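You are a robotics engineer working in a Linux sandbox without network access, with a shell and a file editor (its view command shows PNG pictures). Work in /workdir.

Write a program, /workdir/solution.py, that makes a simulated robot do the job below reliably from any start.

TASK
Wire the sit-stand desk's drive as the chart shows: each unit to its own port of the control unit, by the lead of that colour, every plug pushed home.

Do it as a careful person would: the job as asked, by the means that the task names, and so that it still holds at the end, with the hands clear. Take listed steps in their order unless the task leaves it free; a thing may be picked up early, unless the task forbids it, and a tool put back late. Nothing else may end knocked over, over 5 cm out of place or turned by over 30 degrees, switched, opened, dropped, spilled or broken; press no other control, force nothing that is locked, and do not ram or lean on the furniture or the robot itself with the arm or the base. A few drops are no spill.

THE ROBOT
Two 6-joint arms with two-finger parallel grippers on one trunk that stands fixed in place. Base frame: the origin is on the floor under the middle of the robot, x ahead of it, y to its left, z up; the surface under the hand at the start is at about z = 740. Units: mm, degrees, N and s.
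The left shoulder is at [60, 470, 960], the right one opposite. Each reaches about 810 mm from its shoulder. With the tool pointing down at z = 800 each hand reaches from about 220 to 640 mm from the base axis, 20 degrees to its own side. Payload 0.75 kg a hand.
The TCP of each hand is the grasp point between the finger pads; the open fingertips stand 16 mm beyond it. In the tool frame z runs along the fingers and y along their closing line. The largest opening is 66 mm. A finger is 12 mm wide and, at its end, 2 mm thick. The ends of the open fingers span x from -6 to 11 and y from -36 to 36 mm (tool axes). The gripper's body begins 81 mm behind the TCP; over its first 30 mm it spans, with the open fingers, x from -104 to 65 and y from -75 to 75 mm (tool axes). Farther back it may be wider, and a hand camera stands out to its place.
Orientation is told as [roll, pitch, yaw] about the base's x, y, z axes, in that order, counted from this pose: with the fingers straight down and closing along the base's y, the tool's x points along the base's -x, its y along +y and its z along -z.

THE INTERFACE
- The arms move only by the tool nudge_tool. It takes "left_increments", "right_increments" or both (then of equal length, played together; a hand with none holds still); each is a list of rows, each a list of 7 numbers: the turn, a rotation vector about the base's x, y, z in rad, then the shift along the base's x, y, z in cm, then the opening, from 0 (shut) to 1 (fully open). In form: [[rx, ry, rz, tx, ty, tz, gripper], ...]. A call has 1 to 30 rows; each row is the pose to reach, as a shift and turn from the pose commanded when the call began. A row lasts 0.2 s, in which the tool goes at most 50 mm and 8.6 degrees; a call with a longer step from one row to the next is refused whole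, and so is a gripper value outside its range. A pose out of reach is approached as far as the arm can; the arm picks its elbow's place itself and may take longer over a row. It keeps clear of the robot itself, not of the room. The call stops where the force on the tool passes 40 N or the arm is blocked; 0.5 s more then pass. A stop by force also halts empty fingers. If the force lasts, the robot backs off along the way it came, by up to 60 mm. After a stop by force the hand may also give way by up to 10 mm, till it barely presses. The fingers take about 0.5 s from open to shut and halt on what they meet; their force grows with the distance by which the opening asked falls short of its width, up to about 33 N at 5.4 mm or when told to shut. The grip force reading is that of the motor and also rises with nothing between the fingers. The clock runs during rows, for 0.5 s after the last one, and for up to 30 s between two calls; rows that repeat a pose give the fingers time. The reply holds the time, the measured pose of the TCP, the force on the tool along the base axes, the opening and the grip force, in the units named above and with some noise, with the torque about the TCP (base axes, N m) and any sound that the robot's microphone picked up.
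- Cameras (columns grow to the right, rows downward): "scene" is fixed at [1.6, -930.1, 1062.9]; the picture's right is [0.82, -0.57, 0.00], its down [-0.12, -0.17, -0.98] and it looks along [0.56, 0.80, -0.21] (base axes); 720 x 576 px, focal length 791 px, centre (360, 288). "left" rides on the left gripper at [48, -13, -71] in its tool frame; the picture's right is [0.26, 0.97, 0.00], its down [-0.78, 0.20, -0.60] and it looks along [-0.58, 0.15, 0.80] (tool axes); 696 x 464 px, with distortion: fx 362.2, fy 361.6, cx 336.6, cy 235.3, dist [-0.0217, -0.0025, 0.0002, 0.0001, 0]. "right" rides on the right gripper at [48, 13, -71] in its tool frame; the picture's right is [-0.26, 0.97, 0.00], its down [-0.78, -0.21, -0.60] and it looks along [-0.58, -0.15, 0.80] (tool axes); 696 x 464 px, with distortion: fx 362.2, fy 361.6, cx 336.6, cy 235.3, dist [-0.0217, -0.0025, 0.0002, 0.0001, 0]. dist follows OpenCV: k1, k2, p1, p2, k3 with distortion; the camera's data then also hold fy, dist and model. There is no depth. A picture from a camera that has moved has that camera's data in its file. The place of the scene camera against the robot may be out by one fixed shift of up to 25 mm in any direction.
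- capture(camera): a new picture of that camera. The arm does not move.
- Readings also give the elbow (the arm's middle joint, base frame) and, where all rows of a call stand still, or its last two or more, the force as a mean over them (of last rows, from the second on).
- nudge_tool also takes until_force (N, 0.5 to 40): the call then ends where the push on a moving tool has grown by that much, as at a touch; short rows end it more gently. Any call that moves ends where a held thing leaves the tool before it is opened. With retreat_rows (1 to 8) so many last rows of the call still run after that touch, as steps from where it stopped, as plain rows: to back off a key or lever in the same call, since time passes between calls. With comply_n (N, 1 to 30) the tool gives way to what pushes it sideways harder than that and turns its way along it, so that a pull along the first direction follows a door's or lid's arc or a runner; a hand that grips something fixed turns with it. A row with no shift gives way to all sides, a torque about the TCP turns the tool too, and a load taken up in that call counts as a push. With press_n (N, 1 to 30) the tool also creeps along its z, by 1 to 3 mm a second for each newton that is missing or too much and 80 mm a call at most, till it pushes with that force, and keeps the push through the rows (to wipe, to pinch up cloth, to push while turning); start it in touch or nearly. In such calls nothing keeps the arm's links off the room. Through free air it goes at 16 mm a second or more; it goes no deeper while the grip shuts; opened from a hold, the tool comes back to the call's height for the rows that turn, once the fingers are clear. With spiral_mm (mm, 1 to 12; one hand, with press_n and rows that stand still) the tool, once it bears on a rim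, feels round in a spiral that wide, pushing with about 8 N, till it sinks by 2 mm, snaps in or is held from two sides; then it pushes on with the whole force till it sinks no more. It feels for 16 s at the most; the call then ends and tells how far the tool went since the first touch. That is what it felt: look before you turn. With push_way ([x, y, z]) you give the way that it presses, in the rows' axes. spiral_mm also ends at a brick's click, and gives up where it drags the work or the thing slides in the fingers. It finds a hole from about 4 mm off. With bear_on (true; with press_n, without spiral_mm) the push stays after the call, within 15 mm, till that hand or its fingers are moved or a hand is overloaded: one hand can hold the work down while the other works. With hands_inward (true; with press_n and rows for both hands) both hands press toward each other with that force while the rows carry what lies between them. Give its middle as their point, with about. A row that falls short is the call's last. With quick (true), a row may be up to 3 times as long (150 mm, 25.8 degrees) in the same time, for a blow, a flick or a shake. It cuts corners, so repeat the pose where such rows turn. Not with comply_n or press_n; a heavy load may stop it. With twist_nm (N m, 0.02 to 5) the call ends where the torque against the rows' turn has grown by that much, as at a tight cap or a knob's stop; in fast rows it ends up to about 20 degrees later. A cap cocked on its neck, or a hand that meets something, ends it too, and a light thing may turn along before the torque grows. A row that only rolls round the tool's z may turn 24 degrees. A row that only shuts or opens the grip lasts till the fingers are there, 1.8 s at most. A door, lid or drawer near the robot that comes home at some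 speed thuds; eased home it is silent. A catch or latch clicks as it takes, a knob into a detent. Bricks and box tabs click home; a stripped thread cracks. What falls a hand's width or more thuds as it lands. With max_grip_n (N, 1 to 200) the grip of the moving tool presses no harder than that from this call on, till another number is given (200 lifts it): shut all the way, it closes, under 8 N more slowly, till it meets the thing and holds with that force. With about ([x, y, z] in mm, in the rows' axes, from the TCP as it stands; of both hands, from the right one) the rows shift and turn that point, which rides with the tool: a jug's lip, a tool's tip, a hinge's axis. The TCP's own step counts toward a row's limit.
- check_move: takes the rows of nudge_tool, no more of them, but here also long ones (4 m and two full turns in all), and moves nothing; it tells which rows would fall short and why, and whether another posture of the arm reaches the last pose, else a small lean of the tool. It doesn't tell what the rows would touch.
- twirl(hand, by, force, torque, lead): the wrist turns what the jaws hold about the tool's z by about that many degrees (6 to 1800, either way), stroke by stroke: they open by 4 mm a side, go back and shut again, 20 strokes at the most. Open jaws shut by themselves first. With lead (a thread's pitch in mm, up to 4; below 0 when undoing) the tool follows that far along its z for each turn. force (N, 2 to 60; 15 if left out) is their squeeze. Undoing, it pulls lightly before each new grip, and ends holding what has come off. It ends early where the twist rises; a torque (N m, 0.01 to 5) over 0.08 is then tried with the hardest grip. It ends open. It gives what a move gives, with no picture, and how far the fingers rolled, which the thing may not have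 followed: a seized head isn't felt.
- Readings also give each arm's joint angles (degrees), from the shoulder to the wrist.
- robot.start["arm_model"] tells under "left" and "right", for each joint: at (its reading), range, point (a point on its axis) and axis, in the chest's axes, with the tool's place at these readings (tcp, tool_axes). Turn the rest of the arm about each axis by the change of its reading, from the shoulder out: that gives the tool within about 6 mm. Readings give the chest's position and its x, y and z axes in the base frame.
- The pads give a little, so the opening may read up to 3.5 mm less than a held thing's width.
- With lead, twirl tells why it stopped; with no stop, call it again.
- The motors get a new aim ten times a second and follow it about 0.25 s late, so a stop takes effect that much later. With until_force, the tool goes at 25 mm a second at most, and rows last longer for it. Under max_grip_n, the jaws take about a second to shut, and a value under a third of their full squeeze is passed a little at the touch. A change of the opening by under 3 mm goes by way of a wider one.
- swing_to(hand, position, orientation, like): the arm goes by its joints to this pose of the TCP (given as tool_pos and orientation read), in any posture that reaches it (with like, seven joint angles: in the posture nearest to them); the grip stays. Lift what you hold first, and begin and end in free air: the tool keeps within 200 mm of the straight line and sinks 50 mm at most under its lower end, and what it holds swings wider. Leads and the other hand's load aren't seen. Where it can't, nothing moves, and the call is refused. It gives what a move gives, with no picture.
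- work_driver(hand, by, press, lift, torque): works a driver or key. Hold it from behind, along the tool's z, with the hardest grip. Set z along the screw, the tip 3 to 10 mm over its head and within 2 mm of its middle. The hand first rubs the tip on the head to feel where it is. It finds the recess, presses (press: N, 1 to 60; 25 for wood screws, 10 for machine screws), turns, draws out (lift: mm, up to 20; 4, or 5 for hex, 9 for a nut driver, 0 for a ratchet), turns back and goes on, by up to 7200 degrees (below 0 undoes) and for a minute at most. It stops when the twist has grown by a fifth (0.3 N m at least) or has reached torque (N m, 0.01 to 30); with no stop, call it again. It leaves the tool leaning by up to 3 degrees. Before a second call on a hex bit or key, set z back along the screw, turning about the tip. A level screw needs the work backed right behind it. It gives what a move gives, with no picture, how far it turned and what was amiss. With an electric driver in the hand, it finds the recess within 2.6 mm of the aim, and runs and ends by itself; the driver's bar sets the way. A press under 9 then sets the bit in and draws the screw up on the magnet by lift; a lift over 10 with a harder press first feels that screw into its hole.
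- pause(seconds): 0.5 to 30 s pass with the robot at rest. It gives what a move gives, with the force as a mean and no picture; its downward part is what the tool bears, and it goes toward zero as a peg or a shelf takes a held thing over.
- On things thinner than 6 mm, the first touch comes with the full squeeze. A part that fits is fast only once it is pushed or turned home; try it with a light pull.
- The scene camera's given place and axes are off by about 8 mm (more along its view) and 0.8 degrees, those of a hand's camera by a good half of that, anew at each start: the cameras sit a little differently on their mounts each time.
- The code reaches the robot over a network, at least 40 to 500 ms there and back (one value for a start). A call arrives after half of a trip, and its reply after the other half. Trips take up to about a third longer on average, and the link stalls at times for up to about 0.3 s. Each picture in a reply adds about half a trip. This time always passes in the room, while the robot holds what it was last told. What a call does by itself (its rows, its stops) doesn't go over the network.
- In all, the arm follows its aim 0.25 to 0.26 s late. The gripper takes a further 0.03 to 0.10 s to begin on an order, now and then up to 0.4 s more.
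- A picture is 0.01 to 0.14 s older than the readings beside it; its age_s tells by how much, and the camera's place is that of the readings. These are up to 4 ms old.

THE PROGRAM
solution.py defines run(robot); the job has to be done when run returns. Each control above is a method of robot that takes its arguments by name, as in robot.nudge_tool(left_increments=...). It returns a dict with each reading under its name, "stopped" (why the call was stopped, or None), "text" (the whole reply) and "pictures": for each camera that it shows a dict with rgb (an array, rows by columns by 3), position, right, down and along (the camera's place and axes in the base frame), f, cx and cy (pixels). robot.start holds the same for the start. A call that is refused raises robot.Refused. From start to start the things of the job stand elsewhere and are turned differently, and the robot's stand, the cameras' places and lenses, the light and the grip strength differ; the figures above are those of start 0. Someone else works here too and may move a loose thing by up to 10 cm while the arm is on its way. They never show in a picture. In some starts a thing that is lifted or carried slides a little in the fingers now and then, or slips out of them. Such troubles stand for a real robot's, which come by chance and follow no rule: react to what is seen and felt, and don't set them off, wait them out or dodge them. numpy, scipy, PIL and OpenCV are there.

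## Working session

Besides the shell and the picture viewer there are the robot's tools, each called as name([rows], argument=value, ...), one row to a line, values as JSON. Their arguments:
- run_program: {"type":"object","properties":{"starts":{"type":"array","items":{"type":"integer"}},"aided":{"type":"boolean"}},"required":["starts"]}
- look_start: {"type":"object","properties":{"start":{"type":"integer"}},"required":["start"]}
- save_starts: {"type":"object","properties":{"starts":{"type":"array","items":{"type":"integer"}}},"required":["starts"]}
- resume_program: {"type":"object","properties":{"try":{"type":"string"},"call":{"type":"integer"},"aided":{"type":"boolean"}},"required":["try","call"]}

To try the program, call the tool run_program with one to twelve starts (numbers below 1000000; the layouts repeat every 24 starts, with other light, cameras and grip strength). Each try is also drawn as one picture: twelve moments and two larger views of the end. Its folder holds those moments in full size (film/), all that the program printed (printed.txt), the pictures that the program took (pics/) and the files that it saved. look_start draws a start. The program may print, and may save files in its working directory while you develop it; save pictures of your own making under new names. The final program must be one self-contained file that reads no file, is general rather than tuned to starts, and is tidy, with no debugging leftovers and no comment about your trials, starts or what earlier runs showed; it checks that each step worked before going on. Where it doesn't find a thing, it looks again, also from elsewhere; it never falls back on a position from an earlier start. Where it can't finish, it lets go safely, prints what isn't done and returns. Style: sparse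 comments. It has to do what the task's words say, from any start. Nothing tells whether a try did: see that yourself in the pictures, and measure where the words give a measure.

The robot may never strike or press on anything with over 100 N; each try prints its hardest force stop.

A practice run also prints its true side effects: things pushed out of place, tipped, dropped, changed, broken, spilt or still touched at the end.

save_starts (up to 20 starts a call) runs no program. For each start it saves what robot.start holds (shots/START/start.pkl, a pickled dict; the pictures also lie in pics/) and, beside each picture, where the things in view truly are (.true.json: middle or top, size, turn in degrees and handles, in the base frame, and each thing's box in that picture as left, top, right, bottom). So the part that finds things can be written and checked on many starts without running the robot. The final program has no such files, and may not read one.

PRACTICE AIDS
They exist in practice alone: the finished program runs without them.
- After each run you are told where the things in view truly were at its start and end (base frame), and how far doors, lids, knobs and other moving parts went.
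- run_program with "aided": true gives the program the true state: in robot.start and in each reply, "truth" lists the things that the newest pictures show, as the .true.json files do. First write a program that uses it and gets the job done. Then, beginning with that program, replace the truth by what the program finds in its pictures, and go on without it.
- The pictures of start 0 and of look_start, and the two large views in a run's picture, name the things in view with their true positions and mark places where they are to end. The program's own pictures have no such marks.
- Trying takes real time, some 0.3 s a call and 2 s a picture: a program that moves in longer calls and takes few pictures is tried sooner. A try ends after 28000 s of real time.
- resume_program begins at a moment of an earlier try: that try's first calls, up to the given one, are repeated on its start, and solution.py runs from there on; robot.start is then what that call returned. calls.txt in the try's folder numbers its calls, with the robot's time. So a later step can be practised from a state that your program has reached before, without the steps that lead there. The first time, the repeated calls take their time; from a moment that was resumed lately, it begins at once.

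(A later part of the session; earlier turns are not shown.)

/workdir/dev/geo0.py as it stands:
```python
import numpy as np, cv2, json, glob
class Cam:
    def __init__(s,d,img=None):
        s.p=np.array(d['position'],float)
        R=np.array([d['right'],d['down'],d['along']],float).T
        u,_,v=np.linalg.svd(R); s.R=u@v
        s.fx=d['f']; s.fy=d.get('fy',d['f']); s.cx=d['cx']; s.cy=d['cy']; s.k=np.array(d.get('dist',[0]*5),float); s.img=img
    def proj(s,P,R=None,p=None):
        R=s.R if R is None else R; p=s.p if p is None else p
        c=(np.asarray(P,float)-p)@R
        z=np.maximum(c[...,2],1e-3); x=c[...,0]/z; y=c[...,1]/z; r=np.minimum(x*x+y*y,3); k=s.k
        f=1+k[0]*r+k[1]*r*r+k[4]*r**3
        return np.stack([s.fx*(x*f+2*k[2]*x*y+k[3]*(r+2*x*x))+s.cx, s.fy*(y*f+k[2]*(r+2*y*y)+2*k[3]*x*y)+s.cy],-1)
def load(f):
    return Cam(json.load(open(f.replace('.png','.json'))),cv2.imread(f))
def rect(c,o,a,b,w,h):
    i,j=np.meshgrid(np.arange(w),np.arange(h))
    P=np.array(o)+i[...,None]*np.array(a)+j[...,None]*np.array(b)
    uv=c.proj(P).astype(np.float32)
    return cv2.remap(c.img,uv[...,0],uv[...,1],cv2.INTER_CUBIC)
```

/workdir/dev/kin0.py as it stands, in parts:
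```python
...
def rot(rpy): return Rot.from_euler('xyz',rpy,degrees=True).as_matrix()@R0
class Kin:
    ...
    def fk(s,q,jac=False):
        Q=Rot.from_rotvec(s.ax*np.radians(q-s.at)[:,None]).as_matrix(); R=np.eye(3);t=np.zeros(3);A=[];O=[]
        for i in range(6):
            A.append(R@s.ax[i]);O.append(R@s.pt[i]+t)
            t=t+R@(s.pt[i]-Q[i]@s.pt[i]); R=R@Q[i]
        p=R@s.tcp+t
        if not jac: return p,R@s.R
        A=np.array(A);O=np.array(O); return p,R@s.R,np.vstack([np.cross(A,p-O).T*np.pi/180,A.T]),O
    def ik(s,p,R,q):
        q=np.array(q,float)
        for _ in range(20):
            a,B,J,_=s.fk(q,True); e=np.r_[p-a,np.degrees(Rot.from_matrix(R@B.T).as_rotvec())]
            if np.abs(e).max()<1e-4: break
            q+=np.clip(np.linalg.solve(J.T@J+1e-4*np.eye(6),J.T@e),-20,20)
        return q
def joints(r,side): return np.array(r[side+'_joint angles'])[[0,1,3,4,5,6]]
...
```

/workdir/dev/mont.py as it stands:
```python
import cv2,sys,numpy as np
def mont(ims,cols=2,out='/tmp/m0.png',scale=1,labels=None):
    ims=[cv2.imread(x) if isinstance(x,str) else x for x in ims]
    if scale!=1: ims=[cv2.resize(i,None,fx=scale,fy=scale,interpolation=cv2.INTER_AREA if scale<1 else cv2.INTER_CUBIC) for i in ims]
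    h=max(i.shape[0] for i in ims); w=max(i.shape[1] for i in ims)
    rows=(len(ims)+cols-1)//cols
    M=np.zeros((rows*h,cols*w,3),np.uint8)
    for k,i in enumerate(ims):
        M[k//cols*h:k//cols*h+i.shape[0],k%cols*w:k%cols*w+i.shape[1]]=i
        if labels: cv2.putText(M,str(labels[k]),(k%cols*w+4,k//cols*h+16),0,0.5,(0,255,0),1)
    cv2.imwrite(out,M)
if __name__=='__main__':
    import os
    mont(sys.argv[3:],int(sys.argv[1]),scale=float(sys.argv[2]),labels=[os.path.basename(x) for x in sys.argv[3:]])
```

run_program(starts=[0], aided=true)

```text
start 0: the program ran to its end; ended at 142 s after 129 calls; force stops 0; side effects: none; picture: runs/005_start0/film.png
truly, at the start (base frame, mm): motor lead middle [350.0, 120.0, 743.0]; motor lead plug middle [467.0, 323.0, 748.0], turned -86.0 degrees; motor lead plug middle [487.0, -67.0, 748.0], turned -84.0 degrees; red lead middle [305.0, 84.0, 745.0]; red lead plug middle [407.0, 226.0, 747.0], turned -88.0 degrees; red lead plug middle [400.0, -41.0, 747.0], turned -80.0 degrees; yellow lead middle [404.0, 32.0, 743.0]; yellow lead plug middle [428.0, 140.0, 746.0], turned -62.0 degrees; yellow lead plug middle [507.0, -10.0, 746.0], turned -62.0 degrees; motor lead middle [455.0, -345.0, 742.0]; motor lead plug middle [500.0, -551.0, 748.0], turned -89.0 degrees; motor lead plug middle [497.0, -161.0, 748.0], turned -90.0 degrees; blue lead middle [306.0, -327.0, 743.0]; blue lead plug middle [435.0, -442.0, 746.0], turned -78.0 degrees; blue lead plug middle [376.0, -169.0, 746.0], turned -78.0 degrees; white lead middle [368.0, -418.0, 744.0]
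truly, at the end (base frame, mm): motor lead middle [350.0, 120.0, 743.0]; motor lead plug middle [467.0, 323.0, 748.0], turned -86.0 degrees; motor lead plug middle [487.0, -67.0, 748.0], turned -84.0 degrees; red lead middle [305.0, 84.0, 745.0]; red lead plug middle [407.0, 226.0, 747.0], turned -88.0 degrees; red lead plug middle [400.0, -41.0, 747.0], turned -80.0 degrees; yellow lead middle [404.0, 32.0, 743.0]; yellow lead plug middle [428.0, 140.0, 746.0], turned -62.0 degrees; yellow lead plug middle [507.0, -10.0, 746.0], turned -62.0 degrees; motor lead middle [455.0, -345.0, 742.0]; motor lead plug middle [500.0, -551.0, 748.0], turned -89.0 degrees; motor lead plug middle [497.0, -161.0, 748.0], turned -90.0 degrees; blue lead middle [306.0, -327.0, 743.0]; blue lead plug middle [435.0, -442.0, 746.0], turned -78.0 degrees; blue lead plug middle [376.0, -169.0, 746.0], turned -78.0 degrees; white lead middle [368.0, -418.0, 744.0]
go [470.  90. 802.] -> [467.7, 90.7, 803.9] [-0.5, -22.0, -0.3] [-1.4, 1.4, 0.8] 65.6 None 99.7
left go [470.  90. 804.] -> [467.4, 91.4, 803.8] [-0.2, -21.9, -0.4] [-3.6, 4.0, -0.2] 65.6 None 100.7
left go [470.  90. 806.] -> [467.0, 91.9, 803.7] [-0.1, -21.7, -0.5] [-2.8, 3.4, -1.6] 65.6 None 101.7
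left go [470.  90. 808.] -> [466.5, 92.4, 803.4] [0.1, -21.6, -0.6] [1.3, -1.5, -2.6] 65.6 None 102.6
left go [470.  90. 810.] -> [465.6, 93.6, 803.1] [0.5, -21.3, -0.8] [-3.2, 4.1, -2.6] 65.6 None 103.5
left go [496.5  96.  817.3] -> [494.0, 99.5, 819.3] [-0.2, -21.9, -0.3] [-9.8, 11.2, 1.5] 65.6 None 104.9
left go [470.  90. 810.] -> [466.7, 91.1, 800.0] [0.5, -21.0, -0.8] [10.1, -11.8, -4.8] 65.6 None 105.9
[466.4, 93.6, 801.8] [0.5, -21.3, -0.6]
left go [503.6 118.  802.7] -> [500.4, 122.2, 804.7] [0.0, -21.7, -0.2] [-9.7, 8.8, 2.7] 65.6 None 109.7
left go [470.  90. 810.] -> [466.0, 91.6, 802.4] [0.2, -21.3, -0.8] [10.9, -11.6, -5.6] 65.6 None 110.9
[466.9, 93.1, 804.6] [0.3, -21.4, -0.6]
left go [484.3  87.7 809.2] -> [479.9, 91.0, 810.3] [-0.3, -21.9, -0.4] [-10.2, 9.9, 1.6] 65.6 None 114.6
left go [470.  90. 810.] -> [466.5, 94.3, 798.4] [0.8, -20.9, -0.7] [11.8, -13.7, -7.5] 65.6 None 115.6
[466.2, 93.2, 803.8] [0.4, -21.4, -0.7]
left go [476.2  92.2 820.9] -> [469.1, 98.0, 806.1] [1.1, -20.7, -0.9] [0.6, -1.3, -8.4] 65.6 None 119.3
left go [470.  90. 810.] -> [468.6, 93.3, 806.1] [0.1, -21.4, -0.4] [8.2, -8.8, -2.2] 65.6 None 120.4
[466.2, 93.5, 804.8] [0.4, -21.4, -0.7]
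left go [481.4  91.8 813.3] -> [477.8, 95.2, 813.6] [-0.1, -21.8, -0.5] [-8.4, 10.0, 0.3] 65.6 None 124.0
left go [470.  90. 810.] -> [468.3, 92.0, 807.4] [0.0, -21.5, -0.4] [6.9, -7.2, -0.4] 65.6 None 125.0
[467.3, 93.2, 805.3] [0.3, -21.5, -0.6]
left go [475.  112.4 808.5] -> [469.8, 116.1, 798.4] [0.5, -21.0, -0.3] [11.4, -11.8, -5.9] 65.6 None 128.7
left go [470.  90. 810.] -> [465.3, 92.9, 812.9] [-0.2, -22.0, -0.8] [-9.7, 11.1, 3.1] 65.6 None 129.7
[466.4, 93.1, 811.2] [-0.1, -21.7, -0.5]
left go [474.7  77.2 790.9] -> [471.4, 81.7, 793.2] [-0.2, -21.7, -0.3] [-8.8, 11.4, 3.3] 65.6 None 133.4
left go [470.  90. 810.] -> [466.9, 91.8, 800.7] [0.5, -21.3, -0.8] [10.5, -12.5, -5.6] 65.6 None 134.3
[466.6, 93.5, 803.9] [0.3, -21.4, -0.6]
left go [479.8 103.  804.4] -> [478.0, 105.6, 800.8] [0.1, -21.6, -0.3] [7.3, -8.1, -2.2] 65.6 None 138.0
left go [470.  90. 810.] -> [465.7, 95.2, 802.1] [0.6, -21.2, -1.0] [-2.8, 3.8, -4.2] 65.6 None 139.0
[465.1, 94.2, 803.2] [0.5, -21.3, -0.7]
```

```bash
cd /workdir; python3 - <<'EOF'
import sys; sys.path.insert(0,'dev')
from kin0 import *
np.set_printoptions(suppress=True,precision=2,linewidth=200)
st=pickle.load(open('shots/0/start.pkl','rb')); D=pickle.load(open('runs/005_start0/dyn.pkl','rb'))
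K=Kin(st,'left')
for tag,side,p,R,r in D:
    if tag=='fing': continue
    q=K.ik(np.array(r['left_tool_pos']),rot(r['left_orientation']),joints(r,'left')); qc=K.ik(p,R,q)
    print(tag,p-[470,90,810],np.array(r['left_tool_pos'])-[470,90,810],'q',q,'e',qc-q,r['left_contact_force'])
print(K.fk(q,True)[2])
EOF
```

```text
start [0. 0. 0.] [-1.9  0.5  3.4] q [ 48.53  41.19  78.33 -21.82  47.16  61.07] e [ 0.05  0.93 -1.06 -0.39  0.7   0.65] [-0.6, -0.1, 2.4]
h0 [2. 0. 0.] [-1.9  0.6  3.2] q [ 48.55  41.25  78.28 -21.89  47.26  61.13] e [-0.14  1.12 -1.46 -0.21  0.75  0.29] [-3.4, 3.6, 2.5]
h0 [4. 0. 0.] [0.  2.3 2.6] q [ 48.28  41.33  78.24 -21.88  47.18  60.79] e [-0.04  1.27 -1.89 -0.1   0.99  0.33] [-10.0, 10.5, 1.9]
h0 [6. 0. 0.] [2.3 1.8 2.3] q [ 48.12  41.63  77.76 -21.83  47.16  60.56] e [-0.05  1.21 -1.88 -0.04  1.16  0.26] [-10.7, 11.9, 1.9]
h0 [8. 0. 0.] [4.1 2.  2. ] q [ 47.93  41.87  77.33 -21.6   47.32  60.17] e [-0.02  1.21 -1.91 -0.15  1.16  0.36] [-10.4, 10.7, 1.5]
h0 [10.  0.  0.] [5.9 2.  2.7] q [ 47.8   41.99  76.97 -21.6   47.45  60.  ] e [-0.06  1.34 -2.04 -0.03  1.19  0.24] [-10.2, 11.9, 2.7]
h0 [8. 0. 0.] [6.3 1.4 2.2] q [ 47.8   42.14  76.79 -21.55  47.43  60.04] e [ 0.11  0.94 -1.38 -0.2   1.05  0.49] [-3.0, 1.8, 1.6]
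h0 [6. 0. 0.] [5.3 2.3 1. ] q [ 47.82  42.17  76.94 -21.52  47.55  60.37] e [ 0.26  0.67 -1.05 -0.34  0.77  0.46] [4.8, -5.0, 2.0]
h0 [4. 0. 0.] [ 3.5  3.2 -1. ] q [ 47.89  42.16  77.33 -21.55  47.45  60.46] e [ 0.35  0.44 -0.98 -0.44  0.71  0.66] [5.9, -7.3, -0.7]
h0 [2. 0. 0.] [ 1.1  2.9 -2.8] q [ 48.13  42.13  77.8  -21.79  47.19  60.88] e [ 0.28  0.23 -0.98 -0.31  0.82  0.54] [7.2, -7.8, -1.1]
h0 [0. 0. 0.] [-1.7  4.5 -6.5] q [ 48.24  42.17  78.46 -21.88  46.95  61.13] e [ 0.34 -0.04 -1.18 -0.34  0.91  0.59] [9.5, -10.2, -3.5]
h0 [-2.  0.  0.] [-4.6  4.3 -8.1] q [ 48.49  42.08  78.96 -22.    46.75  61.47] e [ 0.26 -0.19 -1.23 -0.33  0.96  0.54] [10.7, -11.5, -4.1]
h0 [-4.  0.  0.] [-5.7  4.9 -9.6] q [ 48.56  42.08  79.3  -22.2   46.55  61.77] e [ 0.36 -0.42 -1.11 -0.25  1.02  0.54] [11.3, -12.1, -5.3]
h0 [-6.  0.  0.] [-7.8  5.2 -9.9] q [ 48.72  41.9   79.69 -22.26  46.54  62.01] e [ 0.37 -0.47 -1.05 -0.31  0.88  0.6 ] [12.1, -14.5, -6.5]
h0 [-8.  0.  0.] [-10.    5.3 -10.1] q [ 48.9   41.66  80.2  -22.4   46.35  62.35] e [ 0.36 -0.46 -1.12 -0.29  0.94  0.56] [12.3, -14.3, -6.6]
h0 [-10.   0.   0.] [-12.3   5.4 -10.5] q [ 49.08  41.49  80.6  -22.44  46.29  62.52] e [ 0.36 -0.52 -1.09 -0.36  0.85  0.69] [12.6, -13.6, -6.4]
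h0 [-8.  0.  0.] [-12.6   5.5 -10.5] q [ 49.11  41.46  80.66 -22.48  46.31  62.67] e [ 0.16 -0.26 -1.58 -0.2   0.97  0.24] [6.4, -7.9, -6.5]
h0 [-6.  0.  0.] [-12.2   5.   -9.8] q [ 49.11  41.42  80.61 -22.5   46.25  62.39] e [-0.02  0.01 -1.97 -0.06  1.17  0.22] [-2.9, 2.8, -4.9]
h0 [-4.  0.  0.] [-9.9  3.5 -7.3] q [ 49.    41.42  80.09 -22.34  46.33  62.03] e [-0.08  0.23 -1.9  -0.11  1.24  0.28] [-4.0, 4.2, -3.2]
h0 [-2.  0.  0.] [-7.7  3.4 -5.2] q [ 48.83  41.34  79.83 -22.32  46.35  61.86] e [-0.08  0.55 -2.1  -0.02  1.36  0.15] [-5.2, 6.1, -2.1]
h0 [0. 0. 0.] [-5.1  2.4 -2.5] q [ 48.71  41.4   79.18 -22.25  46.68  61.54] e [-0.13  0.73 -1.9   0.04  1.18  0.18] [-6.9, 7.4, -1.5]
h1 [0. 2. 0.] [-3.8  3.5 -2.5] q [ 48.53  41.42  79.14 -22.22  46.67  61.44] e [-0.1   0.44 -1.34 -0.04  0.91  0.25] [2.1, -1.7, -0.7]
h1 [0. 4. 0.] [-4.   5.1 -4.1] q [ 48.4   41.38  79.55 -22.2   46.34  61.4 ] e [-0.12  0.21 -1.24 -0.12  0.96  0.25] [7.5, -9.8, -2.4]
h1 [0. 6. 0.] [-3.4  6.3 -4.5] q [ 48.25  41.4   79.56 -22.13  46.39  61.22] e [-0.12 -0.07 -0.74 -0.24  0.63  0.38] [8.0, -9.3, -2.9]
h1 [0. 8. 0.] [-4.2  9.2 -7.1] q [ 48.1   41.35  80.19 -22.19  46.08  61.28] e [-0.12 -0.28 -0.87 -0.23  0.67  0.29] [9.5, -11.4, -4.9]
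h1 [ 0. 10.  0.] [-4.3 12.  -9.3] q [ 47.86  41.31  80.71 -22.13  45.75  61.15] e [-0.04 -0.49 -0.89 -0.34  0.73  0.38] [11.0, -13.5, -5.3]
h1 [0. 8. 0.] [-4.3 12.  -9.1] q [ 47.86  41.29  80.71 -22.12  45.77  61.13] e [ 0.11 -0.21 -1.39 -0.3   0.98  0.43] [3.9, -4.8, -5.6]
h1 [0. 6. 0.] [-4.2 11.9 -8.9] q [ 47.89  41.26  80.73 -22.25  45.73  61.25] e [ 0.24  0.07 -1.91 -0.12  1.3   0.35] [-2.8, 3.5, -4.4]
h1 [0. 4. 0.] [-3.2  9.4 -5.5] q [ 48.02  41.25  80.06 -22.21  46.22  61.16] e [ 0.26  0.35 -1.75 -0.11  1.08  0.48] [-3.8, 4.4, -3.0]
h1 [0. 2. 0.] [-3.5  7.5 -4.2] q [ 48.2   41.25  79.79 -22.21  46.39  61.25] e [ 0.23  0.61 -1.99 -0.06  1.19  0.43] [-4.8, 5.4, -1.7]
h1 [0. 0. 0.] [-3.   6.3 -2.7] q [ 48.25  41.24  79.51 -22.17  46.54  61.19] e [ 0.34  0.89 -2.23 -0.05  1.32  0.53] [-6.7, 7.8, -0.7]
h1 [ 0. -2.  0.] [-2.7  3.2  0.1] q [ 48.46  41.25  78.92 -22.12  46.87  61.19] e [ 0.27  1.14 -2.16 -0.04  1.27  0.56] [-8.4, 9.4, 0.6]
h1 [ 0. -4.  0.] [-2.2  0.4  2.5] q [ 48.64  41.31  78.33 -22.12  47.18  61.3 ] e [ 0.24  1.35 -2.1   0.    1.25  0.48] [-8.9, 11.6, 3.1]
h1 [ 0. -6.  0.] [-2.4 -0.8  2.1] q [ 48.74  41.49  78.08 -22.12  47.29  61.38] e [ 0.28  1.45 -2.38  0.05  1.43  0.43] [-10.0, 11.9, 2.9]
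h1 [ 0. -8.  0.] [-2.7 -3.5  1.4] q [ 48.97  41.88  77.47 -22.1   47.56  61.52] e [ 0.2   1.33 -2.3   0.08  1.44  0.32] [-9.6, 11.5, 1.8]
h1 [  0. -10.   0.] [-1.4 -5.4  2.5] q [ 48.99  42.17  76.67 -21.92  48.02  61.46] e [ 0.32  1.32 -2.05 -0.05  1.28  0.4 ] [-9.3, 11.7, 1.7]
h1 [ 0. -8.  0.] [-1.3 -6.   2.6] q [ 49.03  42.26  76.48 -21.89  48.12  61.45] e [ 0.14  0.96 -1.32 -0.12  0.88  0.39] [-2.8, 3.4, 2.2]
h1 [ 0. -6.  0.] [-1.3 -6.2  2.4] q [ 49.05  42.23  76.61 -21.98  47.9   61.55] e [-0.02  0.71 -0.91 -0.08  0.81  0.26] [4.4, -4.9, 1.8]
h1 [ 0. -4.  0.] [-2.6 -3.7 -1.1] q [ 48.95  42.27  77.21 -21.96  47.62  61.44] e [-0.07  0.39 -0.98 -0.15  0.81  0.34] [5.2, -7.4, -0.4]
h1 [ 0. -2.  0.] [-4.3 -0.8 -4.8] q [ 48.84  42.28  77.88 -21.87  47.37  61.37] e [-0.11  0.11 -1.13 -0.3   0.78  0.38] [8.5, -10.4, -3.4]
h1 [0. 0. 0.] [-4.3  0.8 -6.2] q [ 48.72  42.22  78.33 -21.97  46.98  61.43] e [-0.14 -0.09 -1.05 -0.25  0.88  0.28] [9.4, -11.1, -2.5]
h2 [0. 0. 2.] [-3.4  1.8 -6.4] q [ 48.59  42.26  78.29 -22.01  47.02  61.34] e [-0.01 -0.33 -1.06 -0.13  1.07  0.25] [8.5, -10.7, -4.7]
h2 [0. 0. 4.] [-3.9  2.6 -6.3] q [ 48.58  42.16  78.42 -21.98  47.14  61.14] e [-0.   -0.44 -1.24 -0.07  1.18  0.32] [8.1, -8.5, -7.6]
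h2 [0. 0. 6.] [-3.5  2.5 -4.7] q [ 48.55  42.06  78.27 -21.89  47.37  60.98] e [ 0.03 -0.53 -1.15 -0.08  1.19  0.35] [10.8, -12.1, -7.1]
h2 [0. 0. 8.] [-4.2  3.2 -3.6] q [ 48.56  41.84  78.42 -21.81  47.57  60.92] e [ 0.02 -0.51 -1.36 -0.07  1.22  0.29] [8.4, -8.7, -7.6]
h2 [ 0.  0. 10.] [-4.8  3.5 -2.5] q [ 48.59  41.69  78.44 -21.72  47.84  60.85] e [-0.01 -0.56 -1.44 -0.07  1.2   0.24] [7.4, -7.3, -7.5]
h2 [0. 0. 8.] [-4.7  3.4 -2.1] q [ 48.59  41.68  78.38 -21.7   47.9   60.81] e [-0.01 -0.35 -1.32 -0.18  0.89  0.4 ] [9.3, -11.5, -5.6]
h2 [0. 0. 6.] [-4.2  2.8 -1.9] q [ 48.59  41.65  78.45 -21.81  47.6   60.9 ] e [-0.01 -0.12 -1.32 -0.15  0.96  0.43] [8.5, -9.2, -3.6]
h2 [0. 0. 4.] [-4.1  2.3 -2.1] q [ 48.6   41.65  78.52 -21.85  47.34  61.05] e [-0.02  0.07 -1.34 -0.19  0.98  0.41] [8.1, -10.3, -2.2]
h2 [0. 0. 2.] [-3.4  1.8 -1.8] q [ 48.56  41.65  78.48 -21.82  47.14  60.97] e [ 0.02  0.27 -1.25 -0.32  0.95  0.61] [6.1, -8.5, -2.2]
h2 [0. 0. 0.] [-3.1  1.5 -1.9] q [ 48.56  41.61  78.64 -21.99  46.8   61.23] e [ 0.02  0.51 -1.36 -0.23  1.06  0.49] [5.1, -7.7, -0.3]
h2 [ 0.  0. -2.] [-2.9  1.5 -1.9] q [ 48.53  41.61  78.65 -21.94  46.73  61.26] e [ 0.05  0.72 -1.32 -0.36  0.9   0.59] [1.6, -2.6, 2.1]
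h2 [ 0.  0. -4.] [-2.9  1.1 -1.9] q [ 48.59  41.63  78.62 -22.08  46.69  61.4 ] e [-0.01  0.9  -1.25 -0.31  0.71  0.57] [-1.1, 0.8, 2.7]
h2 [ 0.  0. -6.] [-2.2  0.5 -1.9] q [ 48.56  41.7   78.53 -22.08  46.52  61.46] e [ 0.02  1.04 -1.12 -0.4   0.65  0.64] [-2.2, 1.8, 3.7]
h2 [ 0.  0. -8.] [-1.7  0.1 -2.2] q [ 48.56  41.71  78.62 -22.25  46.18  61.7 ] e [ 0.02  1.23 -1.17 -0.31  0.77  0.53] [-1.6, 1.1, 4.8]
h2 [  0.   0. -10.] [-1.8  0.2 -4.8] q [ 48.57  41.97  78.69 -22.4   45.91  61.99] e [ 0.01  1.17 -1.21 -0.25  0.81  0.36] [-4.0, 3.7, 2.7]
h2 [ 0.  0. -8.] [-2.3  0.7 -6.1] q [ 48.56  42.11  78.66 -22.3   46.05  61.85] e [ 0.02  0.83 -1.21 -0.26  0.89  0.37] [-1.4, 1.4, 0.8]
h2 [ 0.  0. -6.] [-2.6  1.4 -6.2] q [ 48.58  42.13  78.6  -22.34  46.37  61.79] e [ 0.    0.6  -1.19 -0.14  0.81  0.3 ] [-3.6, 4.0, -0.2]
h2 [ 0.  0. -4.] [-3.   1.9 -6.3] q [ 48.54  42.11  78.61 -22.12  46.52  61.51] e [ 0.05  0.42 -1.24 -0.27  0.89  0.46] [-2.8, 3.4, -1.6]
h2 [ 0.  0. -2.] [-3.5  2.4 -6.6] q [ 48.56  42.12  78.64 -22.12  46.68  61.45] e [ 0.02  0.21 -1.31 -0.18  0.95  0.4 ] [1.3, -1.5, -2.6]
h2 [0. 0. 0.] [-4.4  3.6 -6.9] q [ 48.55  42.11  78.64 -21.97  47.12  61.15] e [ 0.03  0.02 -1.36 -0.24  0.74  0.57] [-3.2, 4.1, -2.6]
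plain [0. 0. 0.] [ -3.3   1.1 -10. ] q [ 48.56  42.96  77.57 -21.55  47.47  60.81] e [ 0.02 -0.84 -0.29 -0.67  0.39  0.91] [10.1, -11.8, -4.8]
dither [0. 0. 0.] [-3.6  3.6 -8.2] q [ 48.5   42.37  78.42 -22.02  47.13  61.33] e [ 0.08 -0.24 -1.14 -0.19  0.73  0.38] [3.8, -4.4, -3.8]
plain [0. 0. 0.] [-4.   1.6 -7.6] q [ 48.58  42.35  78.31 -21.76  46.94  61.01] e [-0.   -0.23 -1.03 -0.46  0.92  0.7 ] [10.9, -11.6, -5.6]
dither [0. 0. 0.] [-3.1  3.1 -5.4] q [ 48.47  42.09  78.37 -21.89  47.2   61.12] e [ 0.11  0.04 -1.09 -0.33  0.66  0.59] [8.3, -9.2, -2.5]
plain [0. 0. 0.] [ -3.5   4.3 -11.6] q [ 48.4   42.86  78.09 -21.76  47.36  61.01] e [ 0.18 -0.74 -0.81 -0.46  0.5   0.71] [11.8, -13.7, -7.5]
dither [0. 0. 0.] [-3.8  3.2 -6.2] q [ 48.54  42.1   78.52 -22.01  47.13  61.22] e [ 0.04  0.02 -1.24 -0.21  0.73  0.5 ] [5.0, -5.3, -4.6]
plain [0. 0. 0.] [-1.4  3.3 -3.9] q [ 48.27  42.05  78.12 -21.66  47.3   60.89] e [ 0.31  0.08 -0.84 -0.56  0.56  0.82] [8.2, -8.8, -2.2]
dither [0. 0. 0.] [-3.8  3.5 -5.2] q [ 48.51  41.96  78.57 -21.97  47.2   61.15] e [ 0.07  0.16 -1.29 -0.25  0.66  0.57] [-0.2, 0.5, -3.0]
plain [0. 0. 0.] [-1.7  2.  -2.6] q [ 48.4   41.98  77.99 -21.68  47.39  60.97] e [ 0.18  0.15 -0.71 -0.54  0.47  0.75] [6.9, -7.2, -0.4]
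dither [0. 0. 0.] [-2.7  3.2 -4.7] q [ 48.45  42.02  78.37 -21.98  47.21  61.16] e [ 0.13  0.1  -1.09 -0.23  0.65  0.56] [2.7, -3.5, -2.7]
plain [0. 0. 0.] [-4.7  2.9  2.9] q [ 48.63  40.67  79.45 -22.15  46.77  61.18] e [-0.05  1.45 -2.17 -0.06  1.09  0.54] [-9.7, 11.1, 3.1]
dither [0. 0. 0.] [-3.6  3.1  1.2] q [ 48.5   41.11  78.89 -21.86  47.17  61.1 ] e [ 0.08  1.01 -1.61 -0.36  0.69  0.62] [-5.1, 6.5, 1.6]
plain [0. 0. 0.] [-3.1  1.8 -9.3] q [ 48.57  42.74  77.93 -21.95  47.2   61.14] e [ 0.01 -0.62 -0.65 -0.26  0.66  0.58] [10.5, -12.5, -5.6]
dither [0. 0. 0.] [-3.4  3.5 -6.1] q [ 48.46  42.07  78.56 -21.95  47.04  61.21] e [ 0.12  0.05 -1.28 -0.27  0.82  0.51] [4.6, -5.7, -4.0]
plain [0. 0. 0.] [-4.3  5.2 -7.9] q [ 48.4   42.05  78.94 -21.93  46.91  60.86] e [ 0.18  0.07 -1.66 -0.29  0.95  0.86] [-2.8, 3.8, -4.2]
dither [0. 0. 0.] [-4.9  4.2 -6.8] q [ 48.55  41.98  78.87 -22.03  47.06  61.31] e [ 0.03  0.15 -1.59 -0.18  0.8   0.4 ] [-1.4, 2.3, -4.1]
[[-6.56 -1.81 -3.93 -2.1  -1.53 -0.  ]
 [-7.07  2.05  4.45 -1.2   3.08  0.  ]
 [-0.   -9.6  -5.32 -0.82 -0.58 -0.  ]
 [ 0.    0.75  0.75 -0.57  0.82 -0.36]
 [ 0.    0.66  0.66  0.64  0.47 -0.  ]
 [-1.    0.    0.    0.51  0.32  0.93]]
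```

```bash
cd /workdir; ls runs/005_start0/pics/*.png | head -20; python3 - <<'EOF'
import sys,glob,cv2,numpy as np; sys.path.insert(0,'dev')
from mont import mont
L=sorted(glob.glob('runs/005_start0/pics/*left.png'))[1:8]; R=sorted(glob.glob('runs/005_start0/pics/*right.png'))[1:8]
def g(f):
    im=(255*(cv2.imread(f)/255.)**.55).astype(np.uint8)
    for x in range(0,696,50): cv2.line(im,(x,0),(x,6),(0,255,0)); cv2.line(im,(x,457),(x,463),(0,255,0))
    for y in range(0,464,50): cv2.line(im,(0,y),(6,y),(0,255,0)); cv2.line(im,(690,y),(696,y),(0,255,0))
    return im
mont([g(f) for f in [L[0],R[0],L[2],R[2],L[4],R[4],L[6],R[6]]],2)
EOF
```

```text
runs/005_start0/pics/000_left.png
runs/005_start0/pics/000_right.png
runs/005_start0/pics/000_scene.png
runs/005_start0/pics/003_left.png
runs/005_start0/pics/006_left.png
runs/005_start0/pics/008_left.png
runs/005_start0/pics/010_left.png
runs/005_start0/pics/013_left.png
runs/005_start0/pics/015_left.png
runs/005_start0/pics/017_left.png
runs/005_start0/pics/021_right.png
runs/005_start0/pics/023_right.png
runs/005_start0/pics/026_right.png
runs/005_start0/pics/028_right.png
runs/005_start0/pics/030_right.png
runs/005_start0/pics/033_right.png
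runs/005_start0/pics/035_right.png
runs/005_start0/pics/039_left.png
runs/005_start0/pics/046_left.png
runs/005_start0/pics/053_left.png
```

View /tmp/m0.png

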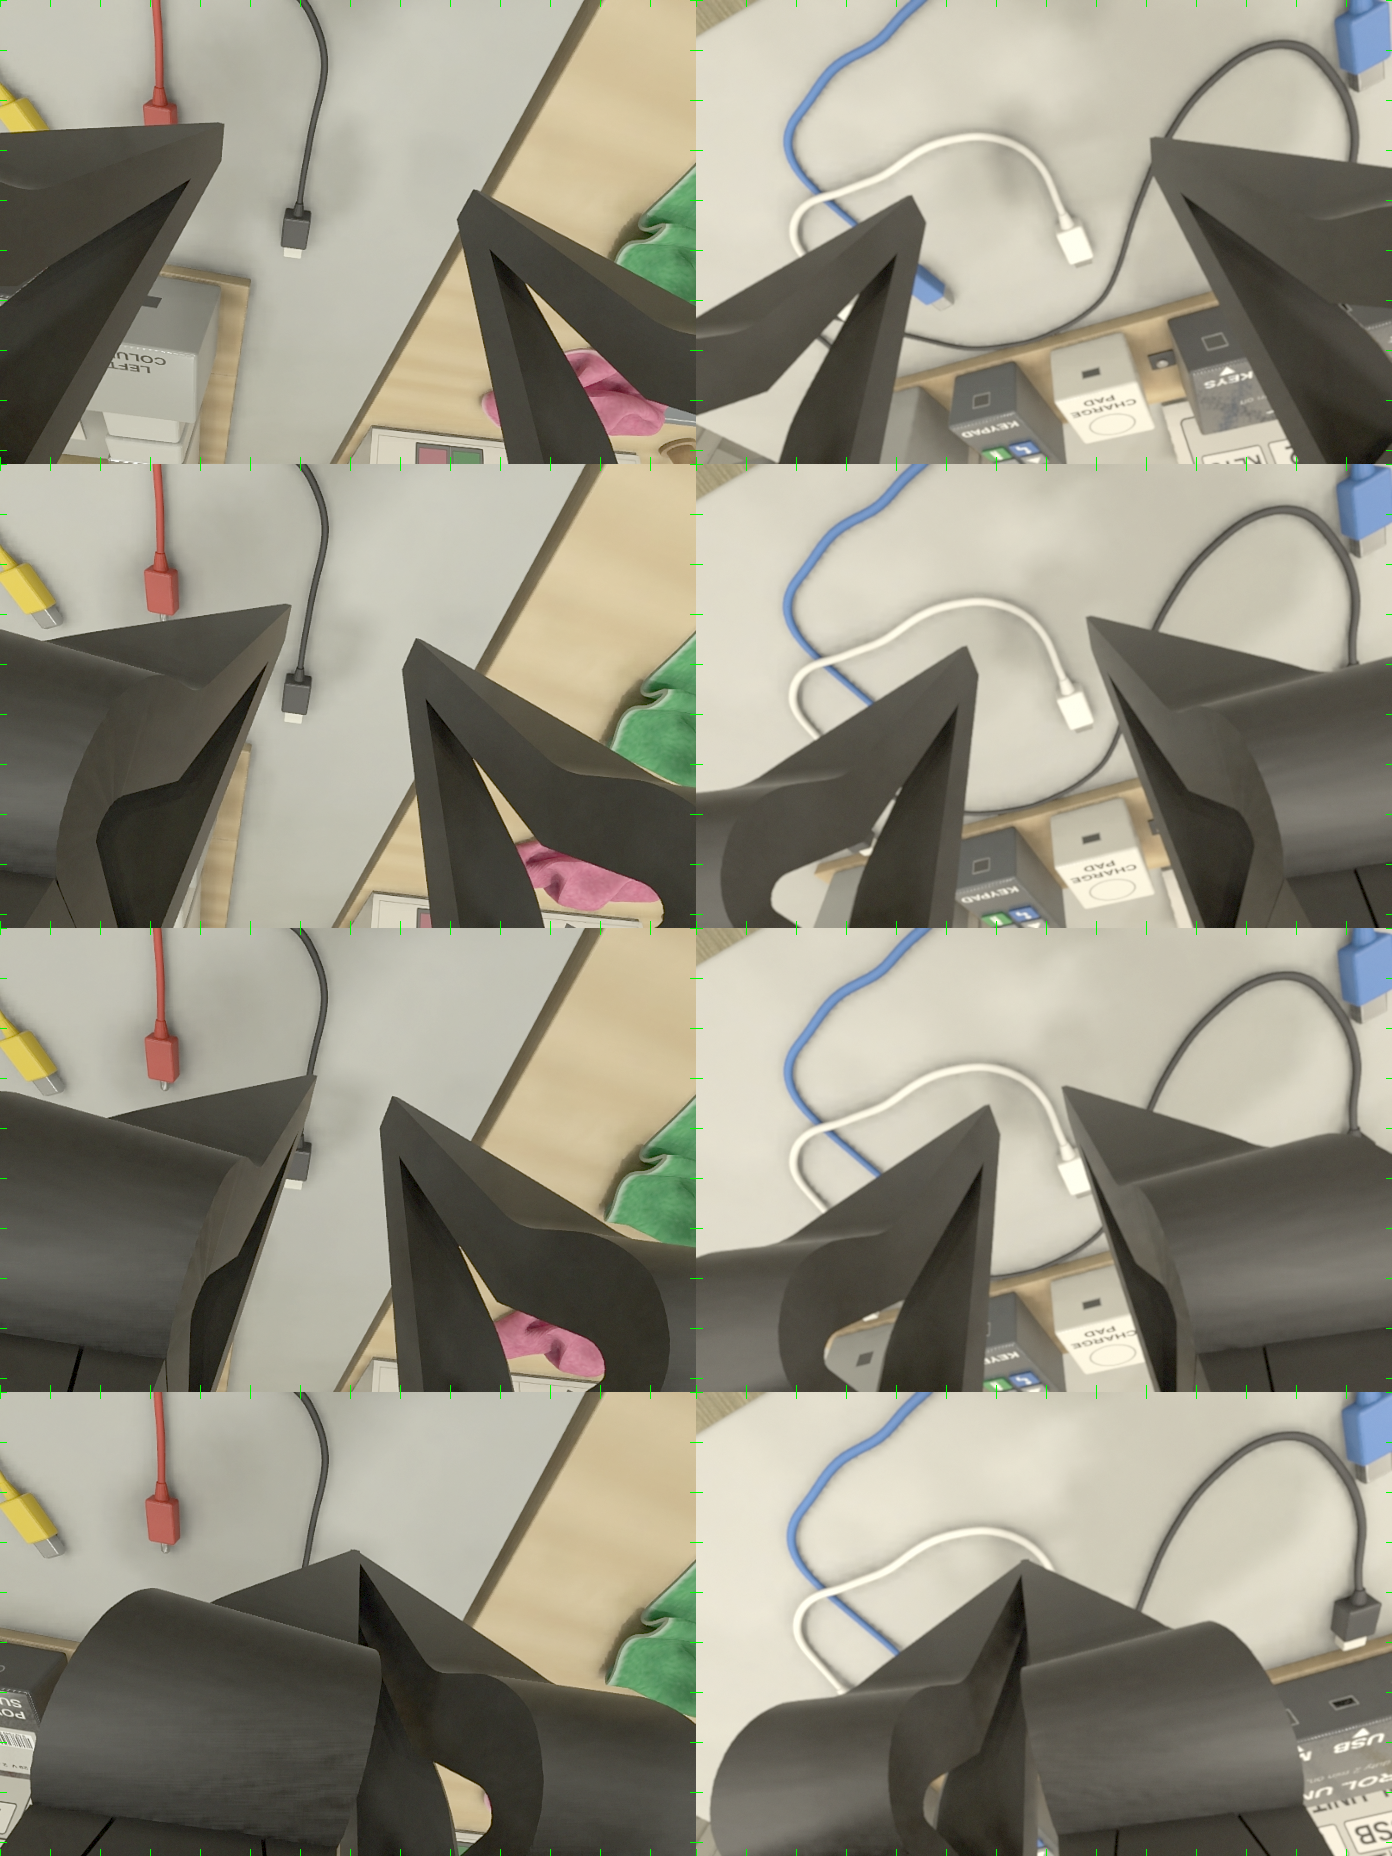

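```bash
cd /workdir; cat > dev/fing.py <<'EOF'
import sys; sys.path.insert(0,'dev')
from ba0 import *; from kin0 import *
from scipy.optimize import least_squares
np.set_printoptions(suppress=True,precision=2,linewidth=200)
def mount(side):
    s=1 if side=='left' else -1
    r=np.array([.256*s,.9667,0]);a=np.array([-.5765,.1525*s,.8027]); a-=r*(a@r)/(r@r); r/=np.linalg.norm(r);a/=np.linalg.norm(a)
    return np.array([48,-12.8*s,-71.5]),np.array([r,np.cross(a,r),a]).T
c=load('shots/0/pics/000_left.png'); c.p,c.R=mount('left')
def tri(obs):
    s=least_squares(lambda P:np.concatenate([c.proj([P[0],sg*(P[1]+g/2),P[2]])-uv for sg,g,uv in obs]),[0,0,0.]); return s.x,np.abs(s.fun).max()
print('A',tri([(1,66,(474,190)),(1,33,(416,174)),(1,19.8,(393,169)),(1,0,(356,158)),(-1,66,(223,124)),(-1,33,(290,141)),(-1,19.8,(316,147))]))
print('B',tri([(1,66,(458,219)),(1,33,(402,207)),(1,19.8,(380,200)),(-1,66,(221,160)),(-1,33,(283,176))]))
print('notch',tri([(1,66,(491,250)),(1,33,(426,236)),(1,19.8,(400,229)),(-1,66,(189,180)),(-1,33,(268,197))]))
def lines(obs,x0):
    def f(x):
        o=[]
        for sg,g,uv in obs:
            a,b=c.proj([[x[0],sg*(x[1]+g/2),10],[x[2],sg*(x[3]+g/2),-30]]); d=(b-a)/np.linalg.norm(b-a); e=np.array(uv)-a; o.append(d[0]*e[1]-d[1]*e[0])
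        return np.r_[o,(x-x0)*.01]
    s=least_squares(f,x0); return s.x,s.fun[:-4]
print('front',lines([(1,66,(511,463)),(1,66,(462,240)),(1,33,(429,463)),(1,33,(404,225)),(1,19.8,(396,463)),(1,19.8,(381,215)),(-1,66,(57,463)),(-1,66,(210,180)),(-1,33,(172,463)),(-1,19.8,(219,463))],np.array([-6.,0,-14,0])))
print('outer',lines([(1,66,(610,270)),(1,66,(490,199)),(1,33,(640,304)),(1,19.8,(606,304)),(1,19.8,(470,214)),(1,0,(555,292)),(-1,66,(0,134)),(-1,33,(45,176)),(-1,19.8,(108,190)),(-1,0,(212,210)),(-1,0,(290,180))],np.array([6.,3,14,20])))
print('knuckle top corner',tri([(-1,0,(150,196)),(-1,19.8,(-5,163))]))
EOF
python3 dev/fing.py
```

```text
A (array([14.15, -0.95,  7.66]), np.float64(9.089959618394658))
B (array([ 5.75, -1.76,  6.11]), np.float64(7.670242521196656))
notch (array([ 8.88,  0.02, -9.85]), np.float64(6.955169092379634))
front (array([ 7.44, -2.29, -9.57,  2.59]), array([-1.64,  1.75, -0.5 , -2.24, -2.4 , -5.36, -4.8 , -5.79,  1.77,  0.17]))
outer (array([12.18,  0.93, 20.63, 19.61]), array([ 7.37, -0.25, -0.23,  4.49, -3.19, -0.7 ,  4.04,  3.17,  2.23, -3.58, -0.74]))
knuckle top corner (array([ 32.63,  21.94, -50.12]), np.float64(0.07807007543087252))
```

```bash
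cd /workdir; cat > dev/fing2.py <<'EOF'
import sys; sys.path.insert(0,'dev')
from ba0 import *; from kin0 import *
from scipy.optimize import least_squares
np.set_printoptions(suppress=True,precision=2,linewidth=200)
def mount(side):
    s=1 if side=='left' else -1
    r=np.array([.256*s,.9667,0]);a=np.array([-.5765,.1525*s,.8027]); a-=r*(a@r)/(r@r); r/=np.linalg.norm(r);a/=np.linalg.norm(a)
    return np.array([48,-12.8*s,-71.5]),np.array([r,np.cross(a,r),a]).T
if __name__=='__main__':
  c=load('shots/0/pics/000_left.png'); p0,Rm=mount('left')
  A=[(1,66,(474,190)),(1,33,(416,174)),(1,19.8,(393,169)),(1,0,(356,158)),(-1,66,(223,124)),(-1,33,(290,141)),(-1,19.8,(316,147))]
  B=[(1,66,(458,219)),(1,33,(402,207)),(1,19.8,(380,200)),(-1,66,(221,160)),(-1,33,(283,176))]
  N=[(1,66,(491,250)),(1,33,(426,236)),(1,19.8,(400,229)),(-1,66,(189,180)),(-1,33,(268,197))]
  F=[(1,66,(511,463)),(1,66,(462,240)),(1,33,(429,463)),(1,33,(404,225)),(1,19.8,(396,463)),(1,19.8,(381,215)),(-1,66,(57,463)),(-1,66,(210,180)),(-1,33,(172,463)),(-1,19.8,(219,463))]
  O=[(1,66,(610,270)),(1,66,(490,199)),(1,33,(640,304)),(1,19.8,(606,304)),(1,19.8,(470,214)),(1,0,(555,292)),(-1,66,(0,134)),(-1,33,(45,176)),(-1,19.8,(108,190)),(-1,0,(212,210)),(-1,0,(290,180))]
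  def f(x):
    c.p=p0+x[:3]; c.R=Rot.from_rotvec(np.radians(x[3:6])).as_matrix()@Rm; o=[x[:3]/3,x[3:6]/.5]
    for obs,P in ((A,x[6:9]),(B,x[9:12]),(N,x[12:15])):
        o+=[c.proj([P[0],sg*(P[1]+g/2),P[2]])-uv for sg,g,uv in obs]
    for obs,y in ((F,x[15:19]),(O,x[19:23])):
        for sg,g,uv in obs:
            a,b=c.proj([[y[0],sg*(y[1]+g/2),10],[y[2],sg*(y[3]+g/2),-30]]); d=(b-a)/np.linalg.norm(b-a); e=np.array(uv)-a; o.append([d[0]*e[1]-d[1]*e[0]])
    return np.concatenate(o)
  s=least_squares(f,np.r_[np.zeros(6),6,0,16,-6,0,16,0,0,0,-6,0,-14,0,6,3,14,20.]); x=s.x
  print(x[:6],x[6:15],x[15:19],x[19:],s.fun)
EOF
python3 dev/fing2.py; python3 - <<'EOF'
import sys,glob,cv2,numpy as np; sys.path.insert(0,'/workdir/dev')
from mont import mont
L=sorted(glob.glob('/workdir/runs/005_start0/pics/*left.png'))[1:8]
def g(f,x0): return cv2.resize((255*(cv2.imread(f)/255.)**.55).astype(np.uint8)[100:270,x0:x0+170],None,fx=4,fy=4,interpolation=cv2.INTER_CUBIC)
mont([g(L[0],100),g(L[0],420),g(L[4],260),g('/workdir/runs/004_start0/pics/036_left.png',270)],2)
EOF
```

```text
[-0.   -1.1   0.8   0.78  0.02 -0.74] [11.54  0.36 15.28  2.    0.1  14.43  5.79  1.87 -3.64] [  1.56  -0.06 -12.67   3.82] [12.09  3.81 20.87 20.69] [-0.   -0.37  0.27  1.56  0.03 -1.47 -0.52 -0.06  0.62  0.62 -0.04 -0.73  0.48  0.52  0.36 -0.71  0.22 -0.09  0.05  0.76 -0.77  0.7   0.59 -1.11 -0.09  0.17 -0.92  0.13  0.67  0.   -0.29  1.2   0.46
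 -0.34 -0.45  0.17  0.43 -1.34 -0.24  0.44 -2.85  0.18  1.18  0.62  0.49 -0.5  -2.54 -0.09  2.33 -0.09  4.65 -0.97 -2.54  3.11 -2.26 -0.47  0.02  1.21  1.74 -1.95 -0.19]
```

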